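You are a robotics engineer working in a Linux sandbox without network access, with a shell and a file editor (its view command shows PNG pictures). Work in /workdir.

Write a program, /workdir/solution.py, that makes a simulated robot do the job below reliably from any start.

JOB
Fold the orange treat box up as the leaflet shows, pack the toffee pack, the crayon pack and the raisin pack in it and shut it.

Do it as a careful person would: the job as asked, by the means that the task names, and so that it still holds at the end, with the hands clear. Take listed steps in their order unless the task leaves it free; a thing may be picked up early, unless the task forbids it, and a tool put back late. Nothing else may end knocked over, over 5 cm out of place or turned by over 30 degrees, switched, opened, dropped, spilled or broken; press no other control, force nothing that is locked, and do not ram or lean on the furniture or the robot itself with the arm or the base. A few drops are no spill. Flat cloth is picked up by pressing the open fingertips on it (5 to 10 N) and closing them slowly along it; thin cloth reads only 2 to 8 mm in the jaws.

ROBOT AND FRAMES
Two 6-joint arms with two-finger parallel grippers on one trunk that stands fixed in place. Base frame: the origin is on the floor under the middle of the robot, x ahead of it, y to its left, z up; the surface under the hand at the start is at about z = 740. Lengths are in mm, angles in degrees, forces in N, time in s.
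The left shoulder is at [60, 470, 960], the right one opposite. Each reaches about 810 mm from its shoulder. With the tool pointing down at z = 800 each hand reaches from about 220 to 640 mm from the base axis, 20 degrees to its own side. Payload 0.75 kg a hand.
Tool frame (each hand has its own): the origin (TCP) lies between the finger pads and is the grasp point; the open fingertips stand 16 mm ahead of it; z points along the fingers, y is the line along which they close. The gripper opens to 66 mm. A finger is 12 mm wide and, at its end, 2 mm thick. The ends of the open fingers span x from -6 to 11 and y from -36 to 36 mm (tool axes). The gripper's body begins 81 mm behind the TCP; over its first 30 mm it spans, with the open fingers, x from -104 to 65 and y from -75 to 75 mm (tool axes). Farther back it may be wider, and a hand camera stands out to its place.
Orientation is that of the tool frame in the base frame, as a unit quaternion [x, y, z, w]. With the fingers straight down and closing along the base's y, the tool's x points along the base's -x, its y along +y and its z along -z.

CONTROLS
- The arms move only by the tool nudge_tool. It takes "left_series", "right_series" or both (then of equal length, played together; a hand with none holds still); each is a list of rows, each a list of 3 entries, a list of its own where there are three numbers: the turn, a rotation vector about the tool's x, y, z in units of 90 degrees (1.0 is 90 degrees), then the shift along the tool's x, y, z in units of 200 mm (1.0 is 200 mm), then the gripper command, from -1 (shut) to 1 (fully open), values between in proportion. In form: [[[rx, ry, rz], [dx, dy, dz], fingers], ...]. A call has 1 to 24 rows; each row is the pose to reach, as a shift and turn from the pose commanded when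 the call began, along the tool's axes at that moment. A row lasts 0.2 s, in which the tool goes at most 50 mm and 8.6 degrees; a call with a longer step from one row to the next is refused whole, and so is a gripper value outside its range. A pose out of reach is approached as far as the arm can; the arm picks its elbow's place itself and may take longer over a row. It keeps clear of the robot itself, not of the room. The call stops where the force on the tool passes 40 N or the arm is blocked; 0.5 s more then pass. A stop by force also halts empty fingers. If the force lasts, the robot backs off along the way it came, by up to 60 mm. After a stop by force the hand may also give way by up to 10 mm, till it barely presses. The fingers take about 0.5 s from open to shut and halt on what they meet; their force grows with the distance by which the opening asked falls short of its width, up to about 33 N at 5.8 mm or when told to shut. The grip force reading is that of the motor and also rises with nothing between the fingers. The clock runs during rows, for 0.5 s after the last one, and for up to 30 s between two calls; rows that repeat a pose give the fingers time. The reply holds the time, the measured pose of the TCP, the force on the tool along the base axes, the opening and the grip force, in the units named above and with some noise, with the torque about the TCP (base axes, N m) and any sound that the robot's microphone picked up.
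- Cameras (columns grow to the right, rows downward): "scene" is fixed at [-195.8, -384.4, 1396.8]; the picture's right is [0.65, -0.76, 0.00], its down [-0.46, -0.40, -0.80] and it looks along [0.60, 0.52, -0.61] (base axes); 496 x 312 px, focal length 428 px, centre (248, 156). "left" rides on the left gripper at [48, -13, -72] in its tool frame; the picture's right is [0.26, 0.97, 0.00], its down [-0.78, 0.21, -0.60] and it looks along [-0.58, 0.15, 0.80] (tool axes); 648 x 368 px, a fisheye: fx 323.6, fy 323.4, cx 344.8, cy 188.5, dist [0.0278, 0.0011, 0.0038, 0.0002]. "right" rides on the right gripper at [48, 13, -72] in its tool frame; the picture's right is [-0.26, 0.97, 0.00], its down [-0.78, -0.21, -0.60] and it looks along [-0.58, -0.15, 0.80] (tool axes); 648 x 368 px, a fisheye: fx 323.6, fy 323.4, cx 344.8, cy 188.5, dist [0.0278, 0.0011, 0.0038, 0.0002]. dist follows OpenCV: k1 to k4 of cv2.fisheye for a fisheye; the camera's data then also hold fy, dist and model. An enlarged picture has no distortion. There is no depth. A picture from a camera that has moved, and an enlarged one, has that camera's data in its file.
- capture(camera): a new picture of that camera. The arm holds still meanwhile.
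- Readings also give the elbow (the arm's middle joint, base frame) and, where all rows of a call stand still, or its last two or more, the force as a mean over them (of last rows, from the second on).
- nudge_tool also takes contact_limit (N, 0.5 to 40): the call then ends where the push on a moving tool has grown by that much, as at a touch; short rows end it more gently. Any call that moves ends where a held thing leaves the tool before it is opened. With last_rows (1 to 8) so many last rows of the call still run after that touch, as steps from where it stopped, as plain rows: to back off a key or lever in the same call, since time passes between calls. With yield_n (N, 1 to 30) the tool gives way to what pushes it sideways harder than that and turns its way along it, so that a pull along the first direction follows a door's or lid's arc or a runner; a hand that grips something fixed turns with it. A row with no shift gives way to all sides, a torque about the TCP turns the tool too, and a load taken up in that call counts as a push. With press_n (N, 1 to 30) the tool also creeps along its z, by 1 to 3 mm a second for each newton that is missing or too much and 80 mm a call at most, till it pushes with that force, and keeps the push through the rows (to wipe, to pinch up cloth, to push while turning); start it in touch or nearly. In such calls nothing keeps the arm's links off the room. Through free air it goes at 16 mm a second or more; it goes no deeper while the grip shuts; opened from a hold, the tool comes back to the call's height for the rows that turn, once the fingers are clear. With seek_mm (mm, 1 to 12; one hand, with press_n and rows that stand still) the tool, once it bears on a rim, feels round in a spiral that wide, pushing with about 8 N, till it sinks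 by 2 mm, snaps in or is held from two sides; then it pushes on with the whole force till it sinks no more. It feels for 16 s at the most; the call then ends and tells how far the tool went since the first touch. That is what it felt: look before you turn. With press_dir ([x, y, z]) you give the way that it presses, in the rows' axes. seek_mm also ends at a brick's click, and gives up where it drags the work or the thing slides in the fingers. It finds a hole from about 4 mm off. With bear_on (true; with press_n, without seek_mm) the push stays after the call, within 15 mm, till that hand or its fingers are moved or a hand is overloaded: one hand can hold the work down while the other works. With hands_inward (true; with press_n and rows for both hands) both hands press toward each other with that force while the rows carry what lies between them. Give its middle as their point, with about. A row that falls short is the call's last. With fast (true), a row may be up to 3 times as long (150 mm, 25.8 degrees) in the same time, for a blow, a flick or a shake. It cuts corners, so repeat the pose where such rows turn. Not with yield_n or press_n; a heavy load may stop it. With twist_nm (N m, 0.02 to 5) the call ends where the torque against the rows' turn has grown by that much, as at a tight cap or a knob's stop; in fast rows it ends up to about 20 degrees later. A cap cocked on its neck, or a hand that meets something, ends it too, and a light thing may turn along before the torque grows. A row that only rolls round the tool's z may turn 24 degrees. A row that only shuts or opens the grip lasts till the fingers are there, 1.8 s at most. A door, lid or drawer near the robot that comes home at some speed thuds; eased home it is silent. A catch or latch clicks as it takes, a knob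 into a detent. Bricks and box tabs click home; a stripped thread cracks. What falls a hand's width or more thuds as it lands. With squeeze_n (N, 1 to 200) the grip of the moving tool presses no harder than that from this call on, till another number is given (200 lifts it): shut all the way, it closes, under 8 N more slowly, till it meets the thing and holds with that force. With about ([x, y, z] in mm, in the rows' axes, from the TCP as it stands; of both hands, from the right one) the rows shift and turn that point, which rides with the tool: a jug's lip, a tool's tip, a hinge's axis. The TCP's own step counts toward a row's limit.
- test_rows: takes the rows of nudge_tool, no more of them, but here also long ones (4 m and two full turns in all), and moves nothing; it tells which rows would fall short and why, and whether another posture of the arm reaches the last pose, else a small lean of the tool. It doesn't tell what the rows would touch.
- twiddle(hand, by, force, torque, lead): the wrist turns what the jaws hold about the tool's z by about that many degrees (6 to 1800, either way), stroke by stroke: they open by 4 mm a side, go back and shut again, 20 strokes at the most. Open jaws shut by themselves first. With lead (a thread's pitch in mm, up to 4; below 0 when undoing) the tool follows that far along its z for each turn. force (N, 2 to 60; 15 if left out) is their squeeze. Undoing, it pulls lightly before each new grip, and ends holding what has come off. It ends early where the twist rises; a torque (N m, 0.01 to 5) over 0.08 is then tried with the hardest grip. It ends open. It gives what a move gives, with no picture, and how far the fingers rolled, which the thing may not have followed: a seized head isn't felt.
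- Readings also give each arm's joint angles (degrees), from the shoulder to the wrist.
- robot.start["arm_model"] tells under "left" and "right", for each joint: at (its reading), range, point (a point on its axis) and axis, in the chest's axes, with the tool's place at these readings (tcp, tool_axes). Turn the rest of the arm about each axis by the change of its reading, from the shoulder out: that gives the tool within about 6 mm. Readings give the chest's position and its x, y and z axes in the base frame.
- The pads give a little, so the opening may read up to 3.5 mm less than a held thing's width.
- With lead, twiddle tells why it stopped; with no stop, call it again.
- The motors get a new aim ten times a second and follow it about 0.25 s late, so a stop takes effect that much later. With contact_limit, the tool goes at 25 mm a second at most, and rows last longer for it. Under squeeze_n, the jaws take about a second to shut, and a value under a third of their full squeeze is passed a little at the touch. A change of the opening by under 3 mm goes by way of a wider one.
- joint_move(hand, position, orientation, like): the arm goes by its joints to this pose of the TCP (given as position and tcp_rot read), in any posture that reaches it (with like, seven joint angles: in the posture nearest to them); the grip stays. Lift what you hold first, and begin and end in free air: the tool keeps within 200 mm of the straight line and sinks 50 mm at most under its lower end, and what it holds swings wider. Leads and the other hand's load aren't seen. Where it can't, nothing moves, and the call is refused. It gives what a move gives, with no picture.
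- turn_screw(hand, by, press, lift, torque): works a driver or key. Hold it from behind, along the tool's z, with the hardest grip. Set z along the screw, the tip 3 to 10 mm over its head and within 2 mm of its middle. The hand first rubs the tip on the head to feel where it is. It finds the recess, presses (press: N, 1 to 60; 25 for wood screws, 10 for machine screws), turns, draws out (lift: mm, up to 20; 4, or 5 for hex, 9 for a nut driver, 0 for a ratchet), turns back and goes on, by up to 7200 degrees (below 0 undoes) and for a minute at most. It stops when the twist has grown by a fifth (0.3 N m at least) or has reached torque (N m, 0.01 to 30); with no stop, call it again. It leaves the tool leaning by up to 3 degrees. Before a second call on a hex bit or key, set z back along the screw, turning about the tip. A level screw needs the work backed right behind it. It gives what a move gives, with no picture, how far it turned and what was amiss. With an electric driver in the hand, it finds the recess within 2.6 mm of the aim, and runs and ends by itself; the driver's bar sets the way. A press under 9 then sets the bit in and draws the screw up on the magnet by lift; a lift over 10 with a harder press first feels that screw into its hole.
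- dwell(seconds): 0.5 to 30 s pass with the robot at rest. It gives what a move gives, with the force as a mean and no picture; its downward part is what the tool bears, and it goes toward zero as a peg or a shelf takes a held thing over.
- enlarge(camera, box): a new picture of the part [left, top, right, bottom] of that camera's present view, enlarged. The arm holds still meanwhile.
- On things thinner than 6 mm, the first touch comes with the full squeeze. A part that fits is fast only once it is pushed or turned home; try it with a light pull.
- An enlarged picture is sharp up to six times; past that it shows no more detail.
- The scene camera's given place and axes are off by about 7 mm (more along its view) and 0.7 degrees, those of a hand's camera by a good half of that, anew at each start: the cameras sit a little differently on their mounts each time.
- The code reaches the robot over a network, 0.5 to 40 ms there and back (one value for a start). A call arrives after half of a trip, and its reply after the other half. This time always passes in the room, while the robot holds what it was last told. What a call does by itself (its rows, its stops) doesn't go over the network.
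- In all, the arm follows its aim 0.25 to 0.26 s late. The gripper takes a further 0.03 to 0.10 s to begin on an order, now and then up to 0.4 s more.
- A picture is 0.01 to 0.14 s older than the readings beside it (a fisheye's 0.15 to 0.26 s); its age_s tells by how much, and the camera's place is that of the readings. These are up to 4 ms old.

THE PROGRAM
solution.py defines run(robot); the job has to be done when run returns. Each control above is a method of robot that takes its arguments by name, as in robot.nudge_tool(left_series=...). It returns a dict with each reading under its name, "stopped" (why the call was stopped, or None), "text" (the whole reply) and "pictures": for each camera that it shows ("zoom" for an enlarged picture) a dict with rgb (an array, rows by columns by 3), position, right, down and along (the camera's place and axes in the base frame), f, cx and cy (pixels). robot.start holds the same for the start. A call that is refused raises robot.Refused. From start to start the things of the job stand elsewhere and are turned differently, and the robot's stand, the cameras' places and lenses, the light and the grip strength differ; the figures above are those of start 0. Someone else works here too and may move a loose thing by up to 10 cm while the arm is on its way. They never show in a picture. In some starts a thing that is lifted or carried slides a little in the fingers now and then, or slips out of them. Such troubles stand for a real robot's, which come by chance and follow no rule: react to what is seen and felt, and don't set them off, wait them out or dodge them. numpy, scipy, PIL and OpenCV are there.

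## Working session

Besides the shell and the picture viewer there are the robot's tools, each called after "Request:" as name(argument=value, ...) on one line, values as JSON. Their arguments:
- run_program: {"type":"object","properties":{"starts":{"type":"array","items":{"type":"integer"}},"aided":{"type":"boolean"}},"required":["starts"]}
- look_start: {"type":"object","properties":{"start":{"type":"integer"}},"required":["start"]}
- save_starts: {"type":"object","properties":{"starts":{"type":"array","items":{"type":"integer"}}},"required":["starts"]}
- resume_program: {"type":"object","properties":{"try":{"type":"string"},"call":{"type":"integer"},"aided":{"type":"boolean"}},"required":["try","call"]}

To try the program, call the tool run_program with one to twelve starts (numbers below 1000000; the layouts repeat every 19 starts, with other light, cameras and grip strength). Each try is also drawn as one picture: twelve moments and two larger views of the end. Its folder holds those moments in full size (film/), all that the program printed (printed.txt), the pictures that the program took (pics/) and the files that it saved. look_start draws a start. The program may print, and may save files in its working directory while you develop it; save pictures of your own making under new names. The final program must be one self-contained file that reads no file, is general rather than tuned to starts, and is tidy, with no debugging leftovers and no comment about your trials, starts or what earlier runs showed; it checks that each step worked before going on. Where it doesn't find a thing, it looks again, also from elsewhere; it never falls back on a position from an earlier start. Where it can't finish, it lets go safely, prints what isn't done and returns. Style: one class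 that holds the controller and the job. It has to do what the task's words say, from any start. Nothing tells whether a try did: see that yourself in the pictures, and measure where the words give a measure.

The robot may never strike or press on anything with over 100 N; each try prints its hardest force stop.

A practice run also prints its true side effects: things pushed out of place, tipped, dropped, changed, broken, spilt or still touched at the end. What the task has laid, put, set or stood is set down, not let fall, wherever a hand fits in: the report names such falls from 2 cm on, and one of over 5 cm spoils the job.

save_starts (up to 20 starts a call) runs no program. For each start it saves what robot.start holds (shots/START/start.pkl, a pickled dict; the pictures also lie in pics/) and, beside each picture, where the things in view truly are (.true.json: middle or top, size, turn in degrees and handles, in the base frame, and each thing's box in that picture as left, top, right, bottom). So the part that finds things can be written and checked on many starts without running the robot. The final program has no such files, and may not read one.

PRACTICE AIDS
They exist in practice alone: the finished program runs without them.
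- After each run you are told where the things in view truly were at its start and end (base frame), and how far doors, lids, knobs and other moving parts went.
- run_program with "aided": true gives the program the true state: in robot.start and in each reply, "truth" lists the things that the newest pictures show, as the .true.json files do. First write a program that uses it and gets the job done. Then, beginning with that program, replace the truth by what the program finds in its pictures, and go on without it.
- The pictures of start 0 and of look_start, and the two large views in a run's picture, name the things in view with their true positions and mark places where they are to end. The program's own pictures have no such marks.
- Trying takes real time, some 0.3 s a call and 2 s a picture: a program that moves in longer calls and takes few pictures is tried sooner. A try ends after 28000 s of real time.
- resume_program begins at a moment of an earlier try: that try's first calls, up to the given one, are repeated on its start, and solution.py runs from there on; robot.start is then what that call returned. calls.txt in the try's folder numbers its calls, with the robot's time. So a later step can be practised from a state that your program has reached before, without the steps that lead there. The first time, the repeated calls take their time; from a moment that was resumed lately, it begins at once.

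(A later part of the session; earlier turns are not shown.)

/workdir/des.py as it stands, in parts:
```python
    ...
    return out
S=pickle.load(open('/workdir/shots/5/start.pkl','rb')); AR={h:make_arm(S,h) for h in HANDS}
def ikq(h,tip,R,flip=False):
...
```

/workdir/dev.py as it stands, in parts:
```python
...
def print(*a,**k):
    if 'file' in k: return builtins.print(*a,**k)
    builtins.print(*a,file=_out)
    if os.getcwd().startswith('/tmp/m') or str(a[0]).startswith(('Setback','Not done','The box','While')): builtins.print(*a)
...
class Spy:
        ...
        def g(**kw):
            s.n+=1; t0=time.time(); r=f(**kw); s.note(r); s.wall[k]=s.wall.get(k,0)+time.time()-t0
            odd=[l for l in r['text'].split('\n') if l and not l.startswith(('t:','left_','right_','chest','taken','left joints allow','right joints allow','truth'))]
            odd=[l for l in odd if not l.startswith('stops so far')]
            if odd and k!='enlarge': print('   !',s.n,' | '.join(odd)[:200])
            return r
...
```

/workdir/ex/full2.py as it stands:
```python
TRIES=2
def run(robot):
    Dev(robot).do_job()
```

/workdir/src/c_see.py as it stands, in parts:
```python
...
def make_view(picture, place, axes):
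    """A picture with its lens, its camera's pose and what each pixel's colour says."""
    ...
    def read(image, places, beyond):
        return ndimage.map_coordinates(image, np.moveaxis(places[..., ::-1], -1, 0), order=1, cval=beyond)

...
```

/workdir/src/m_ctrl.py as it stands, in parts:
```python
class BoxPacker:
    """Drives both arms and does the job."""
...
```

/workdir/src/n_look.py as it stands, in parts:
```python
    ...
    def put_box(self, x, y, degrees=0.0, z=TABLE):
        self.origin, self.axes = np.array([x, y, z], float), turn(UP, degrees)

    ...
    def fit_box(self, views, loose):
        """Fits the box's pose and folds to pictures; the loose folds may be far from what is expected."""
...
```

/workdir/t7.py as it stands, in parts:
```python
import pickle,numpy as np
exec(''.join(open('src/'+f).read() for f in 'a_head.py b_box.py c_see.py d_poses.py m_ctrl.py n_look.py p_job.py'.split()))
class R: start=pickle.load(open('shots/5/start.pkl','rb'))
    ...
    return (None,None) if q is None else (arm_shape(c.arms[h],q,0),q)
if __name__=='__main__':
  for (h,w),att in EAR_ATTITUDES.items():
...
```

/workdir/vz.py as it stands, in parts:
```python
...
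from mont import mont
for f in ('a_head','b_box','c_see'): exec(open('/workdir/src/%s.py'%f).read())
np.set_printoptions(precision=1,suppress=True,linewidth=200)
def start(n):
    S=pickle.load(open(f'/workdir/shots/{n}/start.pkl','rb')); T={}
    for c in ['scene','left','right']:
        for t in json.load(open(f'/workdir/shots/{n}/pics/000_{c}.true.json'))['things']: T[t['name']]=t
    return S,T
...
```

```bash
cd /workdir && cat > t9.py <<'E'
import pickle,numpy as np,glob,json,sys,time,cv2
exec(''.join(open('/workdir/src/'+f).read() for f in 'a_head.py b_box.py c_see.py d_poses.py m_ctrl.py n_look.py p_job.py'.split()))
np.set_printoptions(precision=1,suppress=True,linewidth=200)
def load(run):
    """-> {call: (record, view)}"""
    fs=sorted(f for f in glob.glob('/workdir/runs/%s/pics/*.png'%run) if not f.split('/')[-1].startswith('000'))
    vs=sorted(glob.glob('/workdir/runs/%s/v???.pkl'%run)); out={}
    for f,v in zip(fs[-len(vs):],vs):
        d=pickle.load(open(v,'rb')); p=json.load(open(f[:-3]+'json')); assert d['hand'] in f,(f,v)
        p['rgb']=cv2.imread(f)[...,::-1]; d['file']=f; out[int(v[-7:-4])]=(d,make_view(p,d['place'],d['axes']))
    return out
class R: start=pickle.load(open('/workdir/shots/5/start.pkl','rb'))
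if __name__=='__main__':
    V=load('088_start13'); c=BoxPacker(R); rg=np.random.default_rng(0)
    for n,(d,v) in V.items():
        try: f=pickle.load(open('runs/088_start13/f%03d.pkl'%n,'rb'))
        except OSError: continue
        o=[]
        for k in range(3):
            a=rg.uniform(0,6.3); e=np.r_[np.array([np.cos(a),np.sin(a)])*rg.uniform(50,100),rg.uniform(-25,25)]
            c.put_box(*(f['values'][:3]+e)); c.angles=dict(d['angles']); t=time.time(); g=c.fit_box([v],f['loose'])
            o.append('%.0f/%.0f g%d %.2f %.0fs'%(np.linalg.norm(g.values[:2]-f['values'][:2]),np.abs(g.values[4:]-f['values'][4:]).max(),g.good,g.share,time.time()-t))
        print(n,d['hand'][0],' | '.join(o))
E
python3 t9.py
```

```text
218 r 0/0 g195 0.99 0s | 0/0 g194 0.99 1s | 0/0 g194 0.99 0s
234 r 0/0 g208 0.97 1s | 0/17 g173 0.91 0s | 0/0 g214 0.98 1s
251 l 0/0 g149 0.87 1s | 0/0 g154 0.86 0s | 0/0 g154 0.86 1s
267 l 0/0 g128 0.94 1s | 0/0 g127 0.94 1s | 0/0 g127 0.94 1s
287 l 0/0 g132 0.95 1s | 0/0 g134 0.96 0s | 0/0 g131 0.96 1s
290 r 0/0 g166 0.92 0s | 0/0 g170 0.93 0s | 0/0 g168 0.91 0s
304 l 0/1 g190 0.98 0s | 0/1 g188 0.97 0s | 0/1 g189 0.98 0s
323 l 0/0 g187 0.97 0s | 0/0 g190 0.97 0s | 0/0 g191 0.97 1s
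342 l 0/0 g191 0.97 0s | 0/0 g190 0.97 1s | 0/0 g191 0.97 0s
351 r 0/0 g176 0.90 0s | 0/0 g180 0.90 0s | 0/1 g174 0.90 0s
354 l 0/0 g142 0.99 0s | 0/0 g142 0.99 1s | 0/0 g145 0.98 1s
367 r 0/0 g153 0.97 0s | 0/0 g153 0.96 0s | 0/0 g153 0.96 0s
383 r 0/4 g152 0.94 0s | 0/4 g153 0.94 0s | 0/4 g154 0.93 1s
392 l 0/0 g146 0.82 0s | 0/0 g148 0.83 0s | 0/0 g146 0.82 0s
403 l 0/0 g121 0.81 0s | 0/0 g123 0.82 1s | 0/0 g122 0.81 0s
419 l 0/0 g137 0.95 0s | 0/0 g134 0.96 0s | 0/0 g135 0.96 0s
421 l 0/0 g144 0.99 0s | 0/0 g144 0.99 1s | 0/0 g144 0.98 1s
441 l 0/0 g144 0.96 0s | 0/0 g144 0.96 1s | 0/0 g138 0.97 1s
450 l 0/1 g131 0.93 0s | 0/1 g131 0.93 0s | 0/1 g135 0.91 0s
492 l 0/6 g146 0.93 0s | 0/14 g170 0.96 0s | 0/9 g147 0.87 0s
```

```bash
cd /workdir && ./b ex/full2.py && ./ma 0 18 | grep -v -E 'crank_wall|fold_tuck:|shut:|room 1[012]$|lid has sprung|fold_ear:|raise_side'
```

```text
== 0 0 mock ok t=798 travel=332 calls=390 pics=49
   # 198 let_go:1062<fold_sides  ROOM table 46 room 8
== 18 0 mock ok t=816 travel=337 calls=401 pics=50
   # 209 let_go:1062<fold_sides  ROOM table 46 room 9
```

Request:
run_program(starts=[0,1,2,3,4,6,7,9,10,11,12,18], aided=true)

```text
start 0: the program ran to its end; ended at 104 s after 54 calls; force stops 0; side effects: none; picture: runs/089_start0/film.png
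truly, at the start (base frame, mm): orange treat box middle [400.0, 152.0, 741.0], turned -62.0 degrees; toffee pack middle [276.0, -139.0, 749.0], turned -56.0 degrees; orange treat box inside top [404.0, 154.0, 743.0], turned -62.0 degrees; crayon pack middle [388.0, -91.0, 748.0], turned -65.0 degrees; raisin pack middle [421.0, -159.0, 749.0], turned -90.0 degrees; orange treat box left front ear middle [286.0, 206.0, 741.0], turned to -0.0 degrees (shut 90.0, open 0.0); orange treat box front wall middle [334.0, 116.0, 741.0], turned to 0.0 degrees (shut 90.0, open 0.0); orange treat box left outer wall middle [349.0, 247.0, 741.0], turned to -0.0 degrees (shut 90.0, open 0.0); orange treat box left wall top middle [336.0, 271.0, 741.0], turned to -0.0 degrees (shut 90.0, open 0.0); orange treat box left inner wall middle [323.0, 295.0, 741.0], turned to 0.0 degrees (shut 90.0, open 0.0); mug middle [597.0, -330.0, 927.0], turned -160.0 degrees; orange treat box left back ear middle [417.0, 277.0, 741.0], turned to 0.0 degrees (shut 90.0, open 0.0); orange treat box back wall middle [467.0, 188.0, 741.0], turned to -0.0 degrees (shut 90.0, open 0.0); orange treat box right front ear middle [383.0, 26.0, 741.0], turned to -0.0 degrees (shut 90.0, open 0.0); orange treat box right outer wall middle [452.0, 57.0, 741.0], turned to -0.0 degrees (shut 90.0, open 0.0); orange treat box right inner wall middle [478.0, 8.0, 741.0], turned to 0.0 degrees (shut 90.0, open 0.0)
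truly, at the end (base frame, mm): orange treat box middle [400.0, 152.0, 741.0], turned -62.0 degrees; toffee pack middle [276.0, -139.0, 749.0], turned -56.0 degrees; orange treat box inside top [404.0, 154.0, 743.0], turned -62.0 degrees; crayon pack middle [388.0, -91.0, 748.0], turned -65.0 degrees; raisin pack middle [421.0, -159.0, 749.0], turned -90.0 degrees; orange treat box left inner wall middle [323.0, 295.0, 741.0], turned to 0.0 degrees (shut 90.0, open 0.0); orange treat box left wall top middle [336.0, 271.0, 741.0], turned to -0.0 degrees (shut 90.0, open 0.0); orange treat box left outer wall middle [349.0, 247.0, 741.0], turned to -0.0 degrees (shut 90.0, open 0.0); orange treat box left back ear middle [417.0, 277.0, 741.0], turned to 0.0 degrees (shut 90.0, open 0.0); handle tip middle [309.0, 392.0, 746.0], turned 0.0 degrees; orange treat box left front ear middle [286.0, 206.0, 741.0], turned to -0.0 degrees (shut 90.0, open 0.0); tipped twine middle [420.0, 416.0, 742.0]; handle tip middle [309.0, 440.0, 746.0], turned 0.0 degrees; orange treat box left lid wing middle [491.0, 302.0, 741.0], turned to 0.0 degrees (shut 90.0, open 0.0); mug middle [597.0, -330.0, 927.0], turned -160.0 degrees; orange treat box back wall middle [467.0, 188.0, 741.0], turned to -0.0 degrees (shut 90.0, open 0.0)
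truly, parts that move: orange treat box left front ear turns from 90 (shut) to 0 (open) degrees: -0 at the start, -0 to -0 on the way, -0 at the end; orange treat box front wall turns from 90 (shut) to 0 (open) degrees: 0 at the start, 0 to 0 on the way, 0 at the end; orange treat box left outer wall turns from 90 (shut) to 0 (open) degrees: -0 at the start, -0 to -0 on the way, -0 at the end; orange treat box left wall top turns from 90 (shut) to 0 (open) degrees: -0 at the start, -0 to -0 on the way, -0 at the end; orange treat box left inner wall turns from 90 (shut) to 0 (open) degrees: 0 at the start, 0 to 0 on the way, 0 at the end; orange treat box left back ear turns from 90 (shut) to 0 (open) degrees: 0 at the start, 0 to 0 on the way, 0 at the end; orange treat box back wall turns from 90 (shut) to 0 (open) degrees: -0 at the start, -0 to -0 on the way, -0 at the end; orange treat box right front ear turns from 90 (shut) to 0 (open) degrees: -0 at the start, -0 to -0 on the way, -0 at the end
Setback while laying it out: a move was cut short: out of reach.
Setback while laying it out: a move was cut short: out of reach.
Not done: laying it out, raising the front and back walls, folding in the ears, folding the side walls, packing, folding the wings, folding the tuck flap, shutting the lid.

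start 1: the program ran to its end; ended at 627 s after 314 calls; force stops 1, the hardest at 42 N; side effects: none; picture: runs/089_start1/film.png
truly, at the start (base frame, mm): orange treat box middle [301.0, 156.0, 741.0], turned -80.0 degrees; toffee pack middle [288.0, -147.0, 749.0], turned -65.0 degrees; orange treat box inside top [304.0, 157.0, 743.0], turned -80.0 degrees; crayon pack middle [526.0, -20.0, 748.0], turned -84.0 degrees; raisin pack middle [424.0, -157.0, 749.0], turned -95.0 degrees; mug middle [597.0, -330.0, 927.0], turned -160.0 degrees; orange treat box back wall middle [375.0, 170.0, 741.0], turned to -0.0 degrees (shut 90.0, open 0.0); orange treat box right inner wall middle [330.0, -4.0, 741.0], turned to 0.0 degrees (shut 90.0, open 0.0); orange treat box front wall middle [226.0, 143.0, 741.0], turned to 0.0 degrees (shut 90.0, open 0.0); orange treat box right outer wall middle [320.0, 50.0, 741.0], turned to -0.0 degrees (shut 90.0, open 0.0); orange treat box right back ear middle [392.0, 69.0, 741.0], turned to 0.0 degrees (shut 90.0, open 0.0); orange treat box right wall top middle [325.0, 23.0, 741.0], turned to -0.0 degrees (shut 90.0, open 0.0); orange treat box left outer wall middle [281.0, 263.0, 741.0], turned to -0.0 degrees (shut 90.0, open 0.0); orange treat box right front ear middle [245.0, 43.0, 741.0], turned to -0.0 degrees (shut 90.0, open 0.0); orange treat box left back ear middle [356.0, 270.0, 741.0], turned to 0.0 degrees (shut 90.0, open 0.0); orange treat box lid middle [449.0, 183.0, 741.0], turned to -0.0 degrees (shut 90.0, open 0.0)
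truly, at the end (base frame, mm): orange treat box middle [324.0, 61.0, 741.0], turned -98.0 degrees; toffee pack middle [293.0, -172.0, 749.0], turned -88.0 degrees; orange treat box inside top [328.0, 61.0, 743.0], turned -98.0 degrees; crayon pack middle [504.0, -147.0, 748.0], turned -90.0 degrees; raisin pack middle [424.0, -157.0, 749.0], turned -95.0 degrees; orange treat box left lid wing middle [396.0, 142.0, 841.0], turned to -6.3 degrees (shut 90.0, open 0.0); orange treat box left wall top middle [338.0, 173.0, 783.0], turned to 55.4 degrees (shut 90.0, open 0.0); orange treat box left inner wall middle [336.0, 151.0, 797.0], turned to 45.5 degrees (shut 90.0, open 0.0); handle tip middle [309.0, 392.0, 746.0], turned 0.0 degrees; orange treat box right lid wing middle [370.0, -35.0, 841.0], turned to 5.0 degrees (shut 90.0, open 0.0); orange treat box left outer wall middle [337.0, 159.0, 761.0], turned to 51.1 degrees (shut 90.0, open 0.0); orange treat box left front ear middle [303.0, 147.0, 766.0], turned to 82.6 degrees (shut 90.0, open 0.0); handle tip middle [309.0, 440.0, 746.0], turned 0.0 degrees; orange treat box left back ear middle [366.0, 139.0, 766.0], turned to 83.6 degrees (shut 90.0, open 0.0); tipped twine middle [420.0, 416.0, 742.0]; orange treat box tuck flap middle [388.0, 52.0, 911.0], turned to -0.0 degrees (shut 90.0, open 0.0)
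truly, parts that move: orange treat box back wall turns from 90 (shut) to 0 (open) degrees: -0 at the start, -0 to 86.6 on the way, 85 at the end; orange treat box right inner wall turns from 90 (shut) to 0 (open) degrees: 0 at the start, 0 to 110.1 on the way, 94.2 at the end; orange treat box front wall turns from 90 (shut) to 0 (open) degrees: 0 at the start, 0 to 146.4 on the way, 85.4 at the end; orange treat box right outer wall turns from 90 (shut) to 0 (open) degrees: -0 at the start, -0.1 to 90.6 on the way, 89.4 at the end; orange treat box right back ear turns from 90 (shut) to 0 (open) degrees: 0 at the start, -22.6 to 146 on the way, 89.4 at the end; orange treat box right wall top turns from 90 (shut) to 0 (open) degrees: -0 at the start, -0 to 94.7 on the way, 84.9 at the end; orange treat box left outer wall turns from 90 (shut) to 0 (open) degrees: -0 at the start, -0.5 to 90.5 on the way, 51.1 at the end; orange treat box right front ear turns from 90 (shut) to 0 (open) degrees: -0 at the start, -28.3 to 157 on the way, 89.3 at the end
Setback while folding the side walls: a move was cut short: stopped in row 2 (right hand): the force on the tool passed its limit at 42 N (the readings are from after the stop); the commanded pose is now the measured one.
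Setback while folding the side walls: the left hand cannot reach [339. 126. 793.].
Not done: folding the side walls, packing, folding the wings, folding the tuck flap, shutting the lid.

start 2: the program ran to its end; ended at 721 s after 353 calls; force stops 2, the hardest at 45 N; side effects: none; picture: runs/089_start2/film.png
truly, at the start (base frame, mm): orange treat box middle [371.0, 100.0, 741.0], turned -81.0 degrees; toffee pack middle [311.0, -162.0, 749.0], turned -96.0 degrees; orange treat box inside top [375.0, 101.0, 743.0], turned -81.0 degrees; crayon pack middle [408.0, -173.0, 748.0], turned -83.0 degrees; raisin pack middle [524.0, -33.0, 749.0], turned -93.0 degrees; orange treat box back wall middle [447.0, 112.0, 741.0], turned to -0.0 degrees (shut 90.0, open 0.0); orange treat box left back ear middle [429.0, 213.0, 741.0], turned to 0.0 degrees (shut 90.0, open 0.0); orange treat box left outer wall middle [354.0, 207.0, 741.0], turned to -0.0 degrees (shut 90.0, open 0.0); orange treat box left wall top middle [350.0, 234.0, 741.0], turned to -0.0 degrees (shut 90.0, open 0.0); orange treat box front wall middle [297.0, 88.0, 741.0], turned to 0.0 degrees (shut 90.0, open 0.0); orange treat box lid middle [520.0, 124.0, 741.0], turned to -0.0 degrees (shut 90.0, open 0.0); orange treat box left front ear middle [282.0, 189.0, 741.0], turned to -0.0 degrees (shut 90.0, open 0.0); orange treat box left lid wing middle [507.0, 212.0, 741.0], turned to 0.0 degrees (shut 90.0, open 0.0); orange treat box left inner wall middle [346.0, 261.0, 741.0], turned to 0.0 degrees (shut 90.0, open 0.0); orange treat box right back ear middle [461.0, 11.0, 741.0], turned to 0.0 degrees (shut 90.0, open 0.0); orange treat box right outer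 wall middle [388.0, -7.0, 741.0], turned to -0.0 degrees (shut 90.0, open 0.0)
truly, at the end (base frame, mm): orange treat box middle [378.0, 123.0, 741.0], turned -86.0 degrees; toffee pack middle [311.0, -162.0, 749.0], turned -96.0 degrees; orange treat box inside top [382.0, 123.0, 743.0], turned -86.0 degrees; crayon pack middle [408.0, -173.0, 748.0], turned -83.0 degrees; raisin pack middle [490.0, -149.0, 749.0], turned -89.0 degrees; orange treat box left lid wing middle [436.0, 216.0, 841.0], turned to -10.7 degrees (shut 90.0, open 0.0); orange treat box tuck flap middle [444.0, 127.0, 911.0], turned to -0.0 degrees (shut 90.0, open 0.0); orange treat box left front ear middle [341.0, 203.0, 766.0], turned to 81.9 degrees (shut 90.0, open 0.0); orange treat box left inner wall middle [367.0, 285.0, 743.0], turned to 0.4 degrees (shut 90.0, open 0.0); orange treat box left back ear middle [405.0, 209.0, 767.0], turned to 79.3 degrees (shut 90.0, open 0.0); orange treat box left wall top middle [369.0, 258.0, 742.0], turned to 1.0 degrees (shut 90.0, open 0.0); orange treat box lid middle [438.0, 127.0, 840.0], turned to 1.0 degrees (shut 90.0, open 0.0); handle tip middle [309.0, 392.0, 746.0], turned 0.0 degrees; orange treat box left outer wall middle [371.0, 230.0, 742.0], turned to 0.9 degrees (shut 90.0, open 0.0); handle tip middle [309.0, 440.0, 746.0], turned 0.0 degrees; tipped twine middle [420.0, 416.0, 742.0]
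truly, parts that move: orange treat box back wall turns from 90 (shut) to 0 (open) degrees: -0 at the start, -0 to 92.7 on the way, 84.4 at the end; orange treat box left back ear turns from 90 (shut) to 0 (open) degrees: 0 at the start, -39.3 to 154.4 on the way, 79.3 at the end; orange treat box left outer wall turns from 90 (shut) to 0 (open) degrees: -0 at the start, -0.2 to 3.2 on the way, 0.9 at the end; orange treat box left wall top turns from 90 (shut) to 0 (open) degrees: -0 at the start, -0.8 to 1.4 on the way, 1 at the end; orange treat box front wall turns from 90 (shut) to 0 (open) degrees: 0 at the start, 0 to 146.5 on the way, 85.1 at the end; orange treat box lid turns from 90 (shut) to 0 (open) degrees: -0 at the start, -0 to 2.2 on the way, 1 at the end; orange treat box left front ear turns from 90 (shut) to 0 (open) degrees: -0 at the start, -37.3 to 162.1 on the way, 81.9 at the end; orange treat box left lid wing turns from 90 (shut) to 0 (open) degrees: 0 at the start, -29.3 to 0.1 on the way, -10.7 at the end
Setback while folding in the ears: a move was cut short: stopped in row 20 (left hand): the force on the tool passed its limit at 45 N (the readings are from after the stop); the commanded pose is now the measured one.
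Setback while folding the side walls: the right side flap does not come up.
Setback while folding the side walls: a move was cut short: stopped in row 2 (right hand): the force on the tool passed its limit at 40 N (the readings are from after the stop); the commanded pose is now the measured one.
Not done: folding the side walls, packing, folding the wings, folding the tuck flap, shutting the lid.

start 3: the program ran to its end; ended at 114 s after 62 calls; force stops 0; side effects: none; picture: runs/089_start3/film.png
truly, at the start (base frame, mm): orange treat box middle [320.0, 91.0, 741.0], turned -64.0 degrees; toffee pack middle [257.0, -163.0, 749.0], turned -57.0 degrees; orange treat box inside top [323.0, 92.0, 743.0], turned -64.0 degrees; crayon pack middle [524.0, -23.0, 748.0], turned -87.0 degrees; raisin pack middle [493.0, -107.0, 749.0], turned -101.0 degrees; orange treat box back wall middle [389.0, 124.0, 741.0], turned to -0.0 degrees (shut 90.0, open 0.0); orange treat box left outer wall middle [273.0, 188.0, 741.0], turned to -0.0 degrees (shut 90.0, open 0.0); orange treat box front wall middle [252.0, 58.0, 741.0], turned to 0.0 degrees (shut 90.0, open 0.0); orange treat box left back ear middle [343.0, 215.0, 741.0], turned to 0.0 degrees (shut 90.0, open 0.0); orange treat box left wall top middle [261.0, 213.0, 741.0], turned to -0.0 degrees (shut 90.0, open 0.0); orange treat box left front ear middle [208.0, 150.0, 741.0], turned to -0.0 degrees (shut 90.0, open 0.0); orange treat box right outer wall middle [367.0, -7.0, 741.0], turned to -0.0 degrees (shut 90.0, open 0.0); orange treat box lid middle [455.0, 156.0, 741.0], turned to -0.0 degrees (shut 90.0, open 0.0); orange treat box right back ear middle [431.0, 31.0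, 741.0], turned to 0.0 degrees (shut 90.0, open 0.0); orange treat box left inner wall middle [249.0, 237.0, 741.0], turned to 0.0 degrees (shut 90.0, open 0.0); orange treat box left lid wing middle [418.0, 237.0, 741.0], turned to 0.0 degrees (shut 90.0, open 0.0)
truly, at the end (base frame, mm): orange treat box middle [320.0, 91.0, 741.0], turned -64.0 degrees; toffee pack middle [257.0, -163.0, 749.0], turned -57.0 degrees; orange treat box inside top [323.0, 92.0, 743.0], turned -64.0 degrees; crayon pack middle [524.0, -23.0, 748.0], turned -87.0 degrees; raisin pack middle [493.0, -107.0, 749.0], turned -101.0 degrees; handle tip middle [309.0, 392.0, 746.0], turned 0.0 degrees; orange treat box left back ear middle [343.0, 215.0, 741.0], turned to 0.0 degrees (shut 90.0, open 0.0); orange treat box left inner wall middle [249.0, 237.0, 741.0], turned to 0.0 degrees (shut 90.0, open 0.0); orange treat box left lid wing middle [418.0, 237.0, 741.0], turned to 0.0 degrees (shut 90.0, open 0.0); orange treat box left wall top middle [261.0, 213.0, 741.0], turned to -0.0 degrees (shut 90.0, open 0.0); tipped twine middle [420.0, 416.0, 742.0]; orange treat box left outer wall middle [273.0, 188.0, 741.0], turned to -0.0 degrees (shut 90.0, open 0.0); ball of twine middle [531.0, 312.0, 776.0], turned -58.0 degrees; orange treat box right inner wall middle [390.0, -56.0, 741.0], turned to 0.0 degrees (shut 90.0, open 0.0); orange treat box right front ear middle [297.0, -34.0, 741.0], turned to -0.0 degrees (shut 90.0, open 0.0); orange treat box right wall top middle [379.0, -32.0, 741.0], turned to -0.0 degrees (shut 90.0, open 0.0)
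truly, parts that move: orange treat box back wall turns from 90 (shut) to 0 (open) degrees: -0 at the start, -0 to -0 on the way, -0 at the end; orange treat box left outer wall turns from 90 (shut) to 0 (open) degrees: -0 at the start, -0 to -0 on the way, -0 at the end; orange treat box front wall turns from 90 (shut) to 0 (open) degrees: 0 at the start, 0 to 0 on the way, 0 at the end; orange treat box left back ear turns from 90 (shut) to 0 (open) degrees: 0 at the start, 0 to 0 on the way, 0 at the end; orange treat box left wall top turns from 90 (shut) to 0 (open) degrees: -0 at the start, -0 to -0 on the way, -0 at the end; orange treat box left front ear turns from 90 (shut) to 0 (open) degrees: -0 at the start, -0 to -0 on the way, -0 at the end; orange treat box right outer wall turns from 90 (shut) to 0 (open) degrees: -0 at the start, -0 to -0 on the way, -0 at the end; orange treat box lid turns from 90 (shut) to 0 (open) degrees: -0 at the start, -0 to -0 on the way, -0 at the end
Setback while laying it out: a move was cut short: out of reach.
Setback while laying it out: a move was cut short: out of reach.
Not done: laying it out, raising the front and back walls, folding in the ears, folding the side walls, packing, folding the wings, folding the tuck flap, shutting the lid.

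start 4: the program ran to its end; ended at 781 s after 390 calls; force stops 2, the hardest at 45 N; side effects: none; picture: runs/089_start4/film.png
truly, at the start (base frame, mm): orange treat box middle [372.0, 101.0, 741.0], turned -117.0 degrees; toffee pack middle [262.0, -110.0, 749.0], turned -96.0 degrees; orange treat box inside top [375.0, 99.0, 743.0], turned -117.0 degrees; crayon pack middle [360.0, -141.0, 748.0], turned -96.0 degrees; raisin pack middle [453.0, -165.0, 749.0], turned -65.0 degrees; mug middle [597.0, -330.0, 927.0], turned -160.0 degrees; orange treat box right inner wall middle [297.0, -44.0, 741.0], turned to 0.0 degrees (shut 90.0, open 0.0); orange treat box right back ear middle [391.0, -24.0, 741.0], turned to 0.0 degrees (shut 90.0, open 0.0); orange treat box right lid wing middle [465.0, -49.0, 741.0], turned to 0.0 degrees (shut 90.0, open 0.0); orange treat box front wall middle [305.0, 135.0, 741.0], turned to 0.0 degrees (shut 90.0, open 0.0); orange treat box right wall top middle [309.0, -20.0, 741.0], turned to -0.0 degrees (shut 90.0, open 0.0); orange treat box right outer wall middle [322.0, 5.0, 741.0], turned to -0.0 degrees (shut 90.0, open 0.0); orange treat box left front ear middle [352.0, 225.0, 741.0], turned to -0.0 degrees (shut 90.0, open 0.0); orange treat box right front ear middle [259.0, 44.0, 741.0], turned to -0.0 degrees (shut 90.0, open 0.0); orange treat box left outer wall middle [421.0, 196.0, 741.0], turned to -0.0 degrees (shut 90.0, open 0.0); orange treat box back wall middle [440.0, 66.0, 741.0], turned to -0.0 degrees (shut 90.0, open 0.0)
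truly, at the end (base frame, mm): orange treat box middle [375.0, 130.0, 741.0], turned -86.0 degrees; toffee pack middle [532.0, -151.0, 749.0], turned -91.0 degrees; orange treat box inside top [379.0, 131.0, 743.0], turned -86.0 degrees; crayon pack middle [296.0, -177.0, 748.0], turned -91.0 degrees; raisin pack middle [453.0, -165.0, 749.0], turned -65.0 degrees; orange treat box left lid wing middle [429.0, 224.0, 841.0], turned to -2.1 degrees (shut 90.0, open 0.0); orange treat box tuck flap middle [442.0, 136.0, 910.0], turned to -0.0 degrees (shut 90.0, open 0.0); orange treat box left front ear middle [336.0, 212.0, 766.0], turned to 77.2 degrees (shut 90.0, open 0.0); orange treat box left inner wall middle [362.0, 293.0, 744.0], turned to 0.5 degrees (shut 90.0, open 0.0); orange treat box left back ear middle [400.0, 216.0, 767.0], turned to 81.5 degrees (shut 90.0, open 0.0); orange treat box left wall top middle [364.0, 266.0, 743.0], turned to 0.8 degrees (shut 90.0, open 0.0); orange treat box lid middle [436.0, 135.0, 840.0], turned to 0.8 degrees (shut 90.0, open 0.0); orange treat box left outer wall middle [366.0, 238.0, 742.0], turned to 1.0 degrees (shut 90.0, open 0.0); handle tip middle [309.0, 392.0, 746.0], turned 0.0 degrees; handle tip middle [309.0, 440.0, 746.0], turned 0.0 degrees; tipped twine middle [420.0, 416.0, 742.0]
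truly, parts that move: orange treat box right inner wall turns from 90 (shut) to 0 (open) degrees: 0 at the start, -0.3 to 0 on the way, -0 at the end; orange treat box right back ear turns from 90 (shut) to 0 (open) degrees: 0 at the start, -19.2 to 159.3 on the way, 75.9 at the end; orange treat box right lid wing turns from 90 (shut) to 0 (open) degrees: 0 at the start, -0.7 to 4.3 on the way, 1.4 at the end; orange treat box front wall turns from 90 (shut) to 0 (open) degrees: 0 at the start, 0 to 145.9 on the way, 85.4 at the end; orange treat box right wall top turns from 90 (shut) to 0 (open) degrees: -0 at the start, -0.4 to 1.3 on the way, 0.7 at the end; orange treat box right outer wall turns from 90 (shut) to 0 (open) degrees: -0 at the start, -0.1 to 2.1 on the way, 0 at the end; orange treat box left front ear turns from 90 (shut) to 0 (open) degrees: -0 at the start, -37.5 to 161.1 on the way, 77.2 at the end; orange treat box right front ear turns from 90 (shut) to 0 (open) degrees: -0 at the start, -26.5 to 155.4 on the way, 77.2 at the end
Setback while folding in the ears: a move was cut short: stopped in row 20 (left hand): the force on the tool passed its limit at 45 N (the readings are from after the stop); the commanded pose is now the measured one.
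Setback while folding the side walls: a move was cut short: stopped in row 1 (right hand): the force on the tool passed its limit at 40 N (the readings are from after the stop); the commanded pose is now the measured one.
Setback while folding the side walls: the right wall's tab does not click.
Not done: folding the side walls, packing, folding the wings, folding the tuck flap, shutting the lid.

start 6: the program ran to its end; ended at 629 s after 312 calls; force stops 1, the hardest at 48 N; side effects: none; picture: runs/089_start6/film.png
truly, at the start (base frame, mm): orange treat box middle [328.0, 157.0, 741.0], turned -78.0 degrees; toffee pack middle [278.0, -51.0, 749.0], turned -117.0 degrees; orange treat box inside top [332.0, 158.0, 743.0], turned -78.0 degrees; crayon pack middle [499.0, -18.0, 748.0], turned -91.0 degrees; raisin pack middle [533.0, -128.0, 749.0], turned -53.0 degrees; orange treat box right inner wall middle [362.0, -2.0, 741.0], turned to 0.0 degrees (shut 90.0, open 0.0); orange treat box right wall top middle [357.0, 24.0, 741.0], turned to -0.0 degrees (shut 90.0, open 0.0); orange treat box left back ear middle [380.0, 272.0, 741.0], turned to 0.0 degrees (shut 90.0, open 0.0); orange treat box left lid wing middle [457.0, 276.0, 741.0], turned to 0.0 degrees (shut 90.0, open 0.0); orange treat box right front ear middle [277.0, 41.0, 741.0], turned to -0.0 degrees (shut 90.0, open 0.0); orange treat box right outer wall middle [351.0, 51.0, 741.0], turned to -0.0 degrees (shut 90.0, open 0.0); orange treat box left outer wall middle [305.0, 262.0, 741.0], turned to -0.0 degrees (shut 90.0, open 0.0); orange treat box left wall top middle [300.0, 290.0, 741.0], turned to -0.0 degrees (shut 90.0, open 0.0); orange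 treat box back wall middle [403.0, 173.0, 741.0], turned to -0.0 degrees (shut 90.0, open 0.0); orange treat box left inner wall middle [294.0, 316.0, 741.0], turned to 0.0 degrees (shut 90.0, open 0.0); orange treat box lid middle [475.0, 188.0, 741.0], turned to -0.0 degrees (shut 90.0, open 0.0)
truly, at the end (base frame, mm): orange treat box middle [324.0, 76.0, 741.0], turned -98.0 degrees; toffee pack middle [300.0, -172.0, 749.0], turned -89.0 degrees; orange treat box inside top [328.0, 75.0, 743.0], turned -98.0 degrees; crayon pack middle [392.0, -172.0, 748.0], turned -89.0 degrees; raisin pack middle [533.0, -128.0, 749.0], turned -53.0 degrees; orange treat box left lid wing middle [396.0, 156.0, 841.0], turned to -4.6 degrees (shut 90.0, open 0.0); orange treat box right lid wing middle [370.0, -21.0, 841.0], turned to 1.3 degrees (shut 90.0, open 0.0); orange treat box left wall top middle [335.0, 155.0, 792.0], turned to 70.1 degrees (shut 90.0, open 0.0); handle tip middle [309.0, 392.0, 746.0], turned 0.0 degrees; orange treat box left outer wall middle [335.0, 158.0, 766.0], turned to 89.7 degrees (shut 90.0, open 0.0); orange treat box left front ear middle [303.0, 160.0, 767.0], turned to 89.4 degrees (shut 90.0, open 0.0); orange treat box left inner wall middle [334.0, 151.0, 769.0], turned to 108.1 degrees (shut 90.0, open 0.0); handle tip middle [309.0, 440.0, 746.0], turned 0.0 degrees; orange treat box tuck flap middle [388.0, 67.0, 911.0], turned to -0.0 degrees (shut 90.0, open 0.0); orange treat box left back ear middle [366.0, 151.0, 766.0], turned to 89.4 degrees (shut 90.0, open 0.0); tipped twine middle [420.0, 416.0, 742.0]
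truly, parts that move: orange treat box right inner wall turns from 90 (shut) to 0 (open) degrees: 0 at the start, 0 to 111 on the way, 96.5 at the end; orange treat box right wall top turns from 90 (shut) to 0 (open) degrees: -0 at the start, -0 to 96.7 on the way, 82.6 at the end; orange treat box left back ear turns from 90 (shut) to 0 (open) degrees: 0 at the start, -39.7 to 156.4 on the way, 89.4 at the end; orange treat box left lid wing turns from 90 (shut) to 0 (open) degrees: 0 at the start, -14.6 to 0.1 on the way, -4.6 at the end; orange treat box right front ear turns from 90 (shut) to 0 (open) degrees: -0 at the start, -27.8 to 159.6 on the way, 89.4 at the end; orange treat box right outer wall turns from 90 (shut) to 0 (open) degrees: -0 at the start, -0.2 to 90.5 on the way, 89.4 at the end; orange treat box left outer wall turns from 90 (shut) to 0 (open) degrees: -0 at the start, -0.5 to 90.5 on the way, 89.7 at the end; orange treat box left wall top turns from 90 (shut) to 0 (open) degrees: -0 at the start, -0.7 to 91.5 on the way, 70.1 at the end
Setback while folding the side walls: a move was cut short: stopped in row 2 (left hand): the force on the tool passed its limit at 48 N (the readings are from after the stop); the commanded pose is now the measured one.
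Setback while folding the side walls: the left hand cannot reach [337. 143. 792.].
Not done: folding the side walls, packing, folding the wings, folding the tuck flap, shutting the lid.

start 7: the program ran to its end; ended at 378 s after 223 calls; force stops 2, the hardest at 44 N; side effects: none; picture: runs/089_start7/film.png
truly, at the start (base frame, mm): orange treat box middle [365.0, 108.0, 741.0], turned -109.0 degrees; toffee pack middle [254.0, -112.0, 749.0], turned -90.0 degrees; orange treat box inside top [369.0, 107.0, 743.0], turned -109.0 degrees; crayon pack middle [421.0, -116.0, 748.0], turned -88.0 degrees; raisin pack middle [532.0, -90.0, 749.0], turned -81.0 degrees; orange treat box right inner wall middle [313.0, -46.0, 741.0], turned to 0.0 degrees (shut 90.0, open 0.0); orange treat box right wall top middle [322.0, -20.0, 741.0], turned to -0.0 degrees (shut 90.0, open 0.0); orange treat box right outer wall middle [331.0, 6.0, 741.0], turned to -0.0 degrees (shut 90.0, open 0.0); orange treat box right back ear middle [403.0, -12.0, 741.0], turned to 0.0 degrees (shut 90.0, open 0.0); orange treat box front wall middle [294.0, 133.0, 741.0], turned to 0.0 degrees (shut 90.0, open 0.0); orange treat box right front ear middle [262.0, 36.0, 741.0], turned to -0.0 degrees (shut 90.0, open 0.0); orange treat box left front ear middle [328.0, 229.0, 741.0], turned to -0.0 degrees (shut 90.0, open 0.0); orange treat box right lid wing middle [480.0, -25.0, 741.0], turned to 0.0 degrees (shut 90.0, open 0.0); orange treat box left outer wall middle [400.0, 210.0, 741.0], turned to -0.0 degrees (shut 90.0, open 0.0); orange treat box left wall top middle [409.0, 237.0, 741.0], turned to -0.0 degrees (shut 90.0, open 0.0); orange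 treat box back wall middle [438.0, 84.0, 741.0], turned to -0.0 degrees (shut 90.0, open 0.0)
truly, at the end (base frame, mm): orange treat box middle [362.0, 87.0, 742.0], turned -87.0 degrees; toffee pack middle [384.0, -178.0, 749.0], turned -91.0 degrees; orange treat box inside top [366.0, 87.0, 743.0], turned -87.0 degrees; crayon pack middle [295.0, -179.0, 748.0], turned -90.0 degrees; raisin pack middle [505.0, -152.0, 749.0], turned -90.0 degrees; orange treat box left lid wing middle [426.0, 180.0, 840.0], turned to -4.4 degrees (shut 90.0, open 0.0); orange treat box left inner wall middle [354.0, 250.0, 742.0], turned to 0.5 degrees (shut 90.0, open 0.0); handle tip middle [309.0, 392.0, 746.0], turned 0.0 degrees; orange treat box left wall top middle [356.0, 223.0, 742.0], turned to -0.6 degrees (shut 90.0, open 0.0); orange treat box left back ear middle [412.0, 192.0, 764.0], turned to 1.5 degrees (shut 90.0, open 0.0); orange treat box tuck flap middle [440.0, 91.0, 909.0], turned to -0.0 degrees (shut 90.0, open 0.0); orange treat box left outer wall middle [357.0, 195.0, 742.0], turned to 0.5 degrees (shut 90.0, open 0.0); orange treat box left front ear middle [283.0, 182.0, 754.0], turned to 34.6 degrees (shut 90.0, open 0.0); handle tip middle [309.0, 440.0, 746.0], turned 0.0 degrees; tipped twine middle [420.0, 416.0, 742.0]; orange treat box lid middle [429.0, 90.0, 839.0], turned to 1.0 degrees (shut 90.0, open 0.0)
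truly, parts that move: orange treat box right inner wall turns from 90 (shut) to 0 (open) degrees: 0 at the start, 0 to 0 on the way, -0 at the end; orange treat box right wall top turns from 90 (shut) to 0 (open) degrees: -0 at the start, -0 to 1.1 on the way, 1.1 at the end; orange treat box right outer wall turns from 90 (shut) to 0 (open) degrees: -0 at the start, -0.1 to 0.9 on the way, -0 at the end; orange treat box right back ear turns from 90 (shut) to 0 (open) degrees: 0 at the start, -25 to 1.4 on the way, -10.7 at the end; orange treat box front wall turns from 90 (shut) to 0 (open) degrees: 0 at the start, 0 to 0.1 on the way, 0 at the end; orange treat box right front ear turns from 90 (shut) to 0 (open) degrees: -0 at the start, -0 to 1.4 on the way, 1.3 at the end; orange treat box left front ear turns from 90 (shut) to 0 (open) degrees: -0 at the start, -0 to 89.9 on the way, 34.6 at the end; orange treat box right lid wing turns from 90 (shut) to 0 (open) degrees: 0 at the start, 0 to 0.8 on the way, 0.8 at the end
Setback while laying it out: the toffee pack is not in the fingers.
Setback while raising the front and back walls: a move was cut short: stopped in row 9 (left hand): the force on the tool passed its limit at 44 N (the readings are from after the stop); the commanded pose is now the measured one.
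Setback while raising the front and back walls: a move was cut short: stopped in row 12 (left hand): the force on the tool passed its limit at 40 N (the readings are from after the stop); the commanded pose is now the measured one.
Not done: raising the front and back walls, folding in the ears, folding the side walls, packing, folding the wings, folding the tuck flap, shutting the lid.

start 9: the program ran to its end; ended at 679 s after 355 calls; force stops 2, the hardest at 40 N; side effects: none; picture: runs/089_start9/film.png
truly, at the start (base frame, mm): orange treat box middle [369.0, 139.0, 741.0], turned -105.0 degrees; toffee pack middle [252.0, -88.0, 749.0], turned -97.0 degrees; orange treat box inside top [373.0, 138.0, 743.0], turned -105.0 degrees; crayon pack middle [417.0, -76.0, 748.0], turned -103.0 degrees; raisin pack middle [502.0, -163.0, 749.0], turned -93.0 degrees; orange treat box left outer wall middle [397.0, 243.0, 741.0], turned to -0.0 degrees (shut 90.0, open 0.0); orange treat box back wall middle [442.0, 119.0, 741.0], turned to -0.0 degrees (shut 90.0, open 0.0); orange treat box front wall middle [296.0, 159.0, 741.0], turned to 0.0 degrees (shut 90.0, open 0.0); orange treat box left back ear middle [468.0, 217.0, 741.0], turned to 0.0 degrees (shut 90.0, open 0.0); orange treat box left wall top middle [405.0, 270.0, 741.0], turned to -0.0 degrees (shut 90.0, open 0.0); orange treat box left front ear middle [324.0, 257.0, 741.0], turned to -0.0 degrees (shut 90.0, open 0.0); orange treat box left inner wall middle [412.0, 296.0, 741.0], turned to 0.0 degrees (shut 90.0, open 0.0); orange treat box right outer wall middle [340.0, 35.0, 741.0], turned to -0.0 degrees (shut 90.0, open 0.0); orange treat box lid middle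 [514.0, 99.0, 741.0], turned to -0.0 degrees (shut 90.0, open 0.0); orange treat box right back ear middle [413.0, 21.0, 741.0], turned to 0.0 degrees (shut 90.0, open 0.0); orange treat box right front ear middle [270.0, 60.0, 741.0], turned to -0.0 degrees (shut 90.0, open 0.0)
truly, at the end (base frame, mm): orange treat box middle [366.0, 92.0, 741.0], turned -94.0 degrees; toffee pack middle [298.0, -175.0, 749.0], turned -89.0 degrees; orange treat box inside top [370.0, 91.0, 743.0], turned -94.0 degrees; crayon pack middle [391.0, -176.0, 748.0], turned -89.0 degrees; raisin pack middle [502.0, -163.0, 749.0], turned -93.0 degrees; orange treat box left lid wing middle [441.0, 176.0, 840.0], turned to 0.1 degrees (shut 90.0, open 0.0); orange treat box left front ear middle [336.0, 179.0, 769.0], turned to 77.2 degrees (shut 90.0, open 0.0); orange treat box left inner wall middle [378.0, 254.0, 744.0], turned to 1.3 degrees (shut 90.0, open 0.0); orange treat box tuck flap middle [445.0, 86.0, 909.0], turned to -0.4 degrees (shut 90.0, open 0.0); orange treat box left wall top middle [376.0, 227.0, 742.0], turned to 1.2 degrees (shut 90.0, open 0.0); orange treat box left back ear middle [406.0, 171.0, 768.0], turned to 84.6 degrees (shut 90.0, open 0.0); orange treat box left outer wall middle [374.0, 200.0, 742.0], turned to 0.6 degrees (shut 90.0, open 0.0); orange treat box right wall top middle [358.0, -22.0, 783.0], turned to 32.4 degrees (shut 90.0, open 0.0); orange treat box lid middle [434.0, 87.0, 839.0], turned to 1.8 degrees (shut 90.0, open 0.0); orange treat box right lid wing middle [413.0, 8.0, 842.0], turned to 62.7 degrees (shut 90.0, open 0.0); orange treat box right inner wall middle [359.0, -1.0, 796.0], turned to 72.1 degrees (shut 90.0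, open 0.0)
truly, parts that move: orange treat box left outer wall turns from 90 (shut) to 0 (open) degrees: -0 at the start, -0.7 to 8.7 on the way, 0.6 at the end; orange treat box back wall turns from 90 (shut) to 0 (open) degrees: -0 at the start, -0.1 to 80.6 on the way, 79.3 at the end; orange treat box front wall turns from 90 (shut) to 0 (open) degrees: 0 at the start, 0 to 146.5 on the way, 75.2 at the end; orange treat box left back ear turns from 90 (shut) to 0 (open) degrees: 0 at the start, -38.8 to 165.2 on the way, 84.6 at the end; orange treat box left wall top turns from 90 (shut) to 0 (open) degrees: -0 at the start, -0.4 to 1.9 on the way, 1.2 at the end; orange treat box left front ear turns from 90 (shut) to 0 (open) degrees: -0 at the start, -39.1 to 151.2 on the way, 77.2 at the end; orange treat box left inner wall turns from 90 (shut) to 0 (open) degrees: 0 at the start, 0 to 1.3 on the way, 1.3 at the end; orange treat box right outer wall turns from 90 (shut) to 0 (open) degrees: -0 at the start, -0.2 to 92 on the way, 51.3 at the end
Setback while folding the side walls: a move was cut short: stopped in row 2 (right hand): the force on the tool passed its limit at 40 N (the readings are from after the stop); the commanded pose is now the measured one.
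Setback while folding the side walls: the right wall's tab does not click.
While drawing back: a move was cut short: stopped in row 9 (right hand): the force on the tool passed its limit at 40 N (the readings are from after the stop); the commanded pose is now the measured one
Not done: folding the side walls, packing, folding the wings, folding the tuck flap, shutting the lid.

start 10: the program ran to its end; ended at 609 s after 309 calls; force stops 1, the hardest at 40 N; side effects: none; picture: runs/089_start10/film.png
truly, at the start (base frame, mm): orange treat box middle [360.0, 168.0, 741.0], turned -98.0 degrees; toffee pack middle [399.0, -58.0, 749.0], turned -65.0 degrees; orange treat box inside top [364.0, 167.0, 743.0], turned -98.0 degrees; crayon pack middle [266.0, -131.0, 748.0], turned -116.0 degrees; raisin pack middle [449.0, -165.0, 749.0], turned -70.0 degrees; orange treat box left outer wall middle [375.0, 275.0, 741.0], turned to -0.0 degrees (shut 90.0, open 0.0); orange treat box back wall middle [436.0, 158.0, 741.0], turned to -0.0 degrees (shut 90.0, open 0.0); orange treat box front wall middle [285.0, 178.0, 741.0], turned to 0.0 degrees (shut 90.0, open 0.0); orange treat box left back ear middle [448.0, 259.0, 741.0], turned to 0.0 degrees (shut 90.0, open 0.0); orange treat box left wall top middle [378.0, 302.0, 741.0], turned to -0.0 degrees (shut 90.0, open 0.0); orange treat box left front ear middle [300.0, 279.0, 741.0], turned to -0.0 degrees (shut 90.0, open 0.0); orange treat box left inner wall middle [382.0, 329.0, 741.0], turned to 0.0 degrees (shut 90.0, open 0.0); orange treat box right outer wall middle [346.0, 61.0, 741.0], turned to -0.0 degrees (shut 90.0, open 0.0); orange treat box lid middle [510.0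, 148.0, 741.0], turned to -0.0 degrees (shut 90.0, open 0.0); orange treat box right back ear middle [421.0, 57.0, 741.0], turned to 0.0 degrees (shut 90.0, open 0.0); orange treat box left lid wing middle [523.0, 236.0, 741.0], turned to 0.0 degrees (shut 90.0, open 0.0)
truly, at the end (base frame, mm): orange treat box middle [323.0, 73.0, 741.0], turned -90.0 degrees; toffee pack middle [524.0, -146.0, 749.0], turned -89.0 degrees; orange treat box inside top [327.0, 73.0, 743.0], turned -90.0 degrees; crayon pack middle [306.0, -176.0, 748.0], turned -89.0 degrees; raisin pack middle [449.0, -165.0, 749.0], turned -70.0 degrees; orange treat box left lid wing middle [382.0, 162.0, 841.0], turned to 0.1 degrees (shut 90.0, open 0.0); orange treat box left inner wall middle [324.0, 168.0, 802.0], turned to 30.2 degrees (shut 90.0, open 0.0); orange treat box left wall top middle [324.0, 186.0, 783.0], turned to 55.8 degrees (shut 90.0, open 0.0); orange treat box tuck flap middle [385.0, 72.0, 911.0], turned to -0.0 degrees (shut 90.0, open 0.0); handle tip middle [309.0, 392.0, 746.0], turned 0.0 degrees; orange treat box right lid wing middle [380.0, -17.0, 841.0], turned to 1.3 degrees (shut 90.0, open 0.0); orange treat box left outer wall middle [324.0, 172.0, 761.0], turned to 51.0 degrees (shut 90.0, open 0.0); orange treat box left back ear middle [355.0, 155.0, 766.0], turned to 83.3 degrees (shut 90.0, open 0.0); orange treat box left front ear middle [292.0, 156.0, 766.0], turned to 82.8 degrees (shut 90.0, open 0.0); handle tip middle [309.0, 440.0, 746.0], turned 0.0 degrees; tipped twine middle [420.0, 416.0, 742.0]
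truly, parts that move: orange treat box left outer wall turns from 90 (shut) to 0 (open) degrees: -0 at the start, -0.1 to 90.5 on the way, 51 at the end; orange treat box back wall turns from 90 (shut) to 0 (open) degrees: -0 at the start, -0 to 92.7 on the way, 85.9 at the end; orange treat box front wall turns from 90 (shut) to 0 (open) degrees: 0 at the start, 0 to 146.3 on the way, 85.6 at the end; orange treat box left back ear turns from 90 (shut) to 0 (open) degrees: 0 at the start, -39.6 to 161.8 on the way, 83.3 at the end; orange treat box left wall top turns from 90 (shut) to 0 (open) degrees: -0 at the start, -0.6 to 98.4 on the way, 55.8 at the end; orange treat box left front ear turns from 90 (shut) to 0 (open) degrees: -0 at the start, -37.3 to 160.8 on the way, 82.8 at the end; orange treat box left inner wall turns from 90 (shut) to 0 (open) degrees: 0 at the start, 0 to 38.6 on the way, 30.2 at the end; orange treat box right outer wall turns from 90 (shut) to 0 (open) degrees: -0 at the start, -0.2 to 90.6 on the way, 89.4 at the end
Setback while folding the side walls: a move was cut short: stopped in row 9 (right hand): the force on the tool passed its limit at 40 N (the readings are from after the stop); the commanded pose is now the measured one.
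Setback while folding the side walls: the left hand cannot reach [322. 203. 846.].
Not done: folding the side walls, packing, folding the wings, folding the tuck flap, shutting the lid.

start 11: the program ran to its end; ended at 791 s after 380 calls; force stops 0; side effects: box toffees on the floor; box raisins on the floor; picture: runs/089_start11/film.png
truly, at the start (base frame, mm): orange treat box middle [286.0, 144.0, 741.0], turned -75.0 degrees; toffee pack middle [308.0, -170.0, 749.0], turned -78.0 degrees; orange treat box inside top [290.0, 145.0, 743.0], turned -75.0 degrees; crayon pack middle [485.0, -4.0, 748.0], turned -99.0 degrees; raisin pack middle [398.0, -101.0, 749.0], turned -114.0 degrees; orange treat box back wall middle [360.0, 164.0, 741.0], turned to -0.0 degrees (shut 90.0, open 0.0); orange treat box lid middle [432.0, 182.0, 741.0], turned to -0.0 degrees (shut 90.0, open 0.0); orange treat box left back ear middle [333.0, 262.0, 741.0], turned to 0.0 degrees (shut 90.0, open 0.0); orange treat box left lid wing middle [410.0, 269.0, 741.0], turned to 0.0 degrees (shut 90.0, open 0.0); orange treat box right back ear middle [384.0, 64.0, 741.0], turned to 0.0 degrees (shut 90.0, open 0.0); orange treat box right lid wing middle [455.0, 96.0, 741.0], turned to 0.0 degrees (shut 90.0, open 0.0); orange treat box tuck flap middle [500.0, 200.0, 741.0], turned to -0.0 degrees (shut 90.0, open 0.0); orange treat box left outer wall middle [259.0, 249.0, 741.0], turned to -0.0 degrees (shut 90.0, open 0.0); orange treat box right outer wall middle [313.0, 40.0, 741.0], turned to -0.0 degrees (shut 90.0, open 0.0); orange treat box left wall top middle [252.0, 276.0, 741.0], turned to -0.0 degrees (shut 90.0, open 0.0); orange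 treat box right wall top middle [320.0, 13.0, 741.0], turned to -0.0 degrees (shut 90.0, open 0.0)
truly, at the end (base frame, mm): orange treat box middle [355.0, -218.0, 741.0], turned -88.0 degrees; toffee pack middle [304.0, -251.0, 9.0], turned -89.0 degrees; orange treat box inside top [359.0, -218.0, 743.0], turned -88.0 degrees; crayon pack middle [467.0, -146.0, 748.0], turned -90.0 degrees; orange treat box tuck flap middle [421.0, -216.0, 910.0], turned to -0.0 degrees (shut 90.0, open 0.0); orange treat box lid middle [415.0, -216.0, 840.0], turned to 0.2 degrees (shut 90.0, open 0.0); orange treat box right lid wing middle [417.0, -305.0, 841.0], turned to 1.2 degrees (shut 90.0, open 0.0); orange treat box left lid wing middle [413.0, -127.0, 841.0], turned to -4.3 degrees (shut 90.0, open 0.0); orange treat box right wall top middle [357.0, -298.0, 790.0], turned to 91.2 degrees (shut 90.0, open 0.0); orange treat box front wall middle [301.0, -219.0, 766.0], turned to 84.2 degrees (shut 90.0, open 0.0); orange treat box right inner wall middle [357.0, -294.0, 767.0], turned to 88.0 degrees (shut 90.0, open 0.0); orange treat box back wall middle [408.0, -216.0, 766.0], turned to 84.9 degrees (shut 90.0, open 0.0); orange treat box right front ear middle [325.0, -299.0, 767.0], turned to 89.4 degrees (shut 90.0, open 0.0); orange treat box right outer wall middle [357.0, -301.0, 766.0], turned to 89.4 degrees (shut 90.0, open 0.0); orange treat box right back ear middle [388.0, -297.0, 766.0], turned to 89.4 degrees (shut 90.0, open 0.0); orange treat box left front ear middle [319.0, -131.0, 767.0], turned to 69.8 degrees (shut 90.0, open 0.0)
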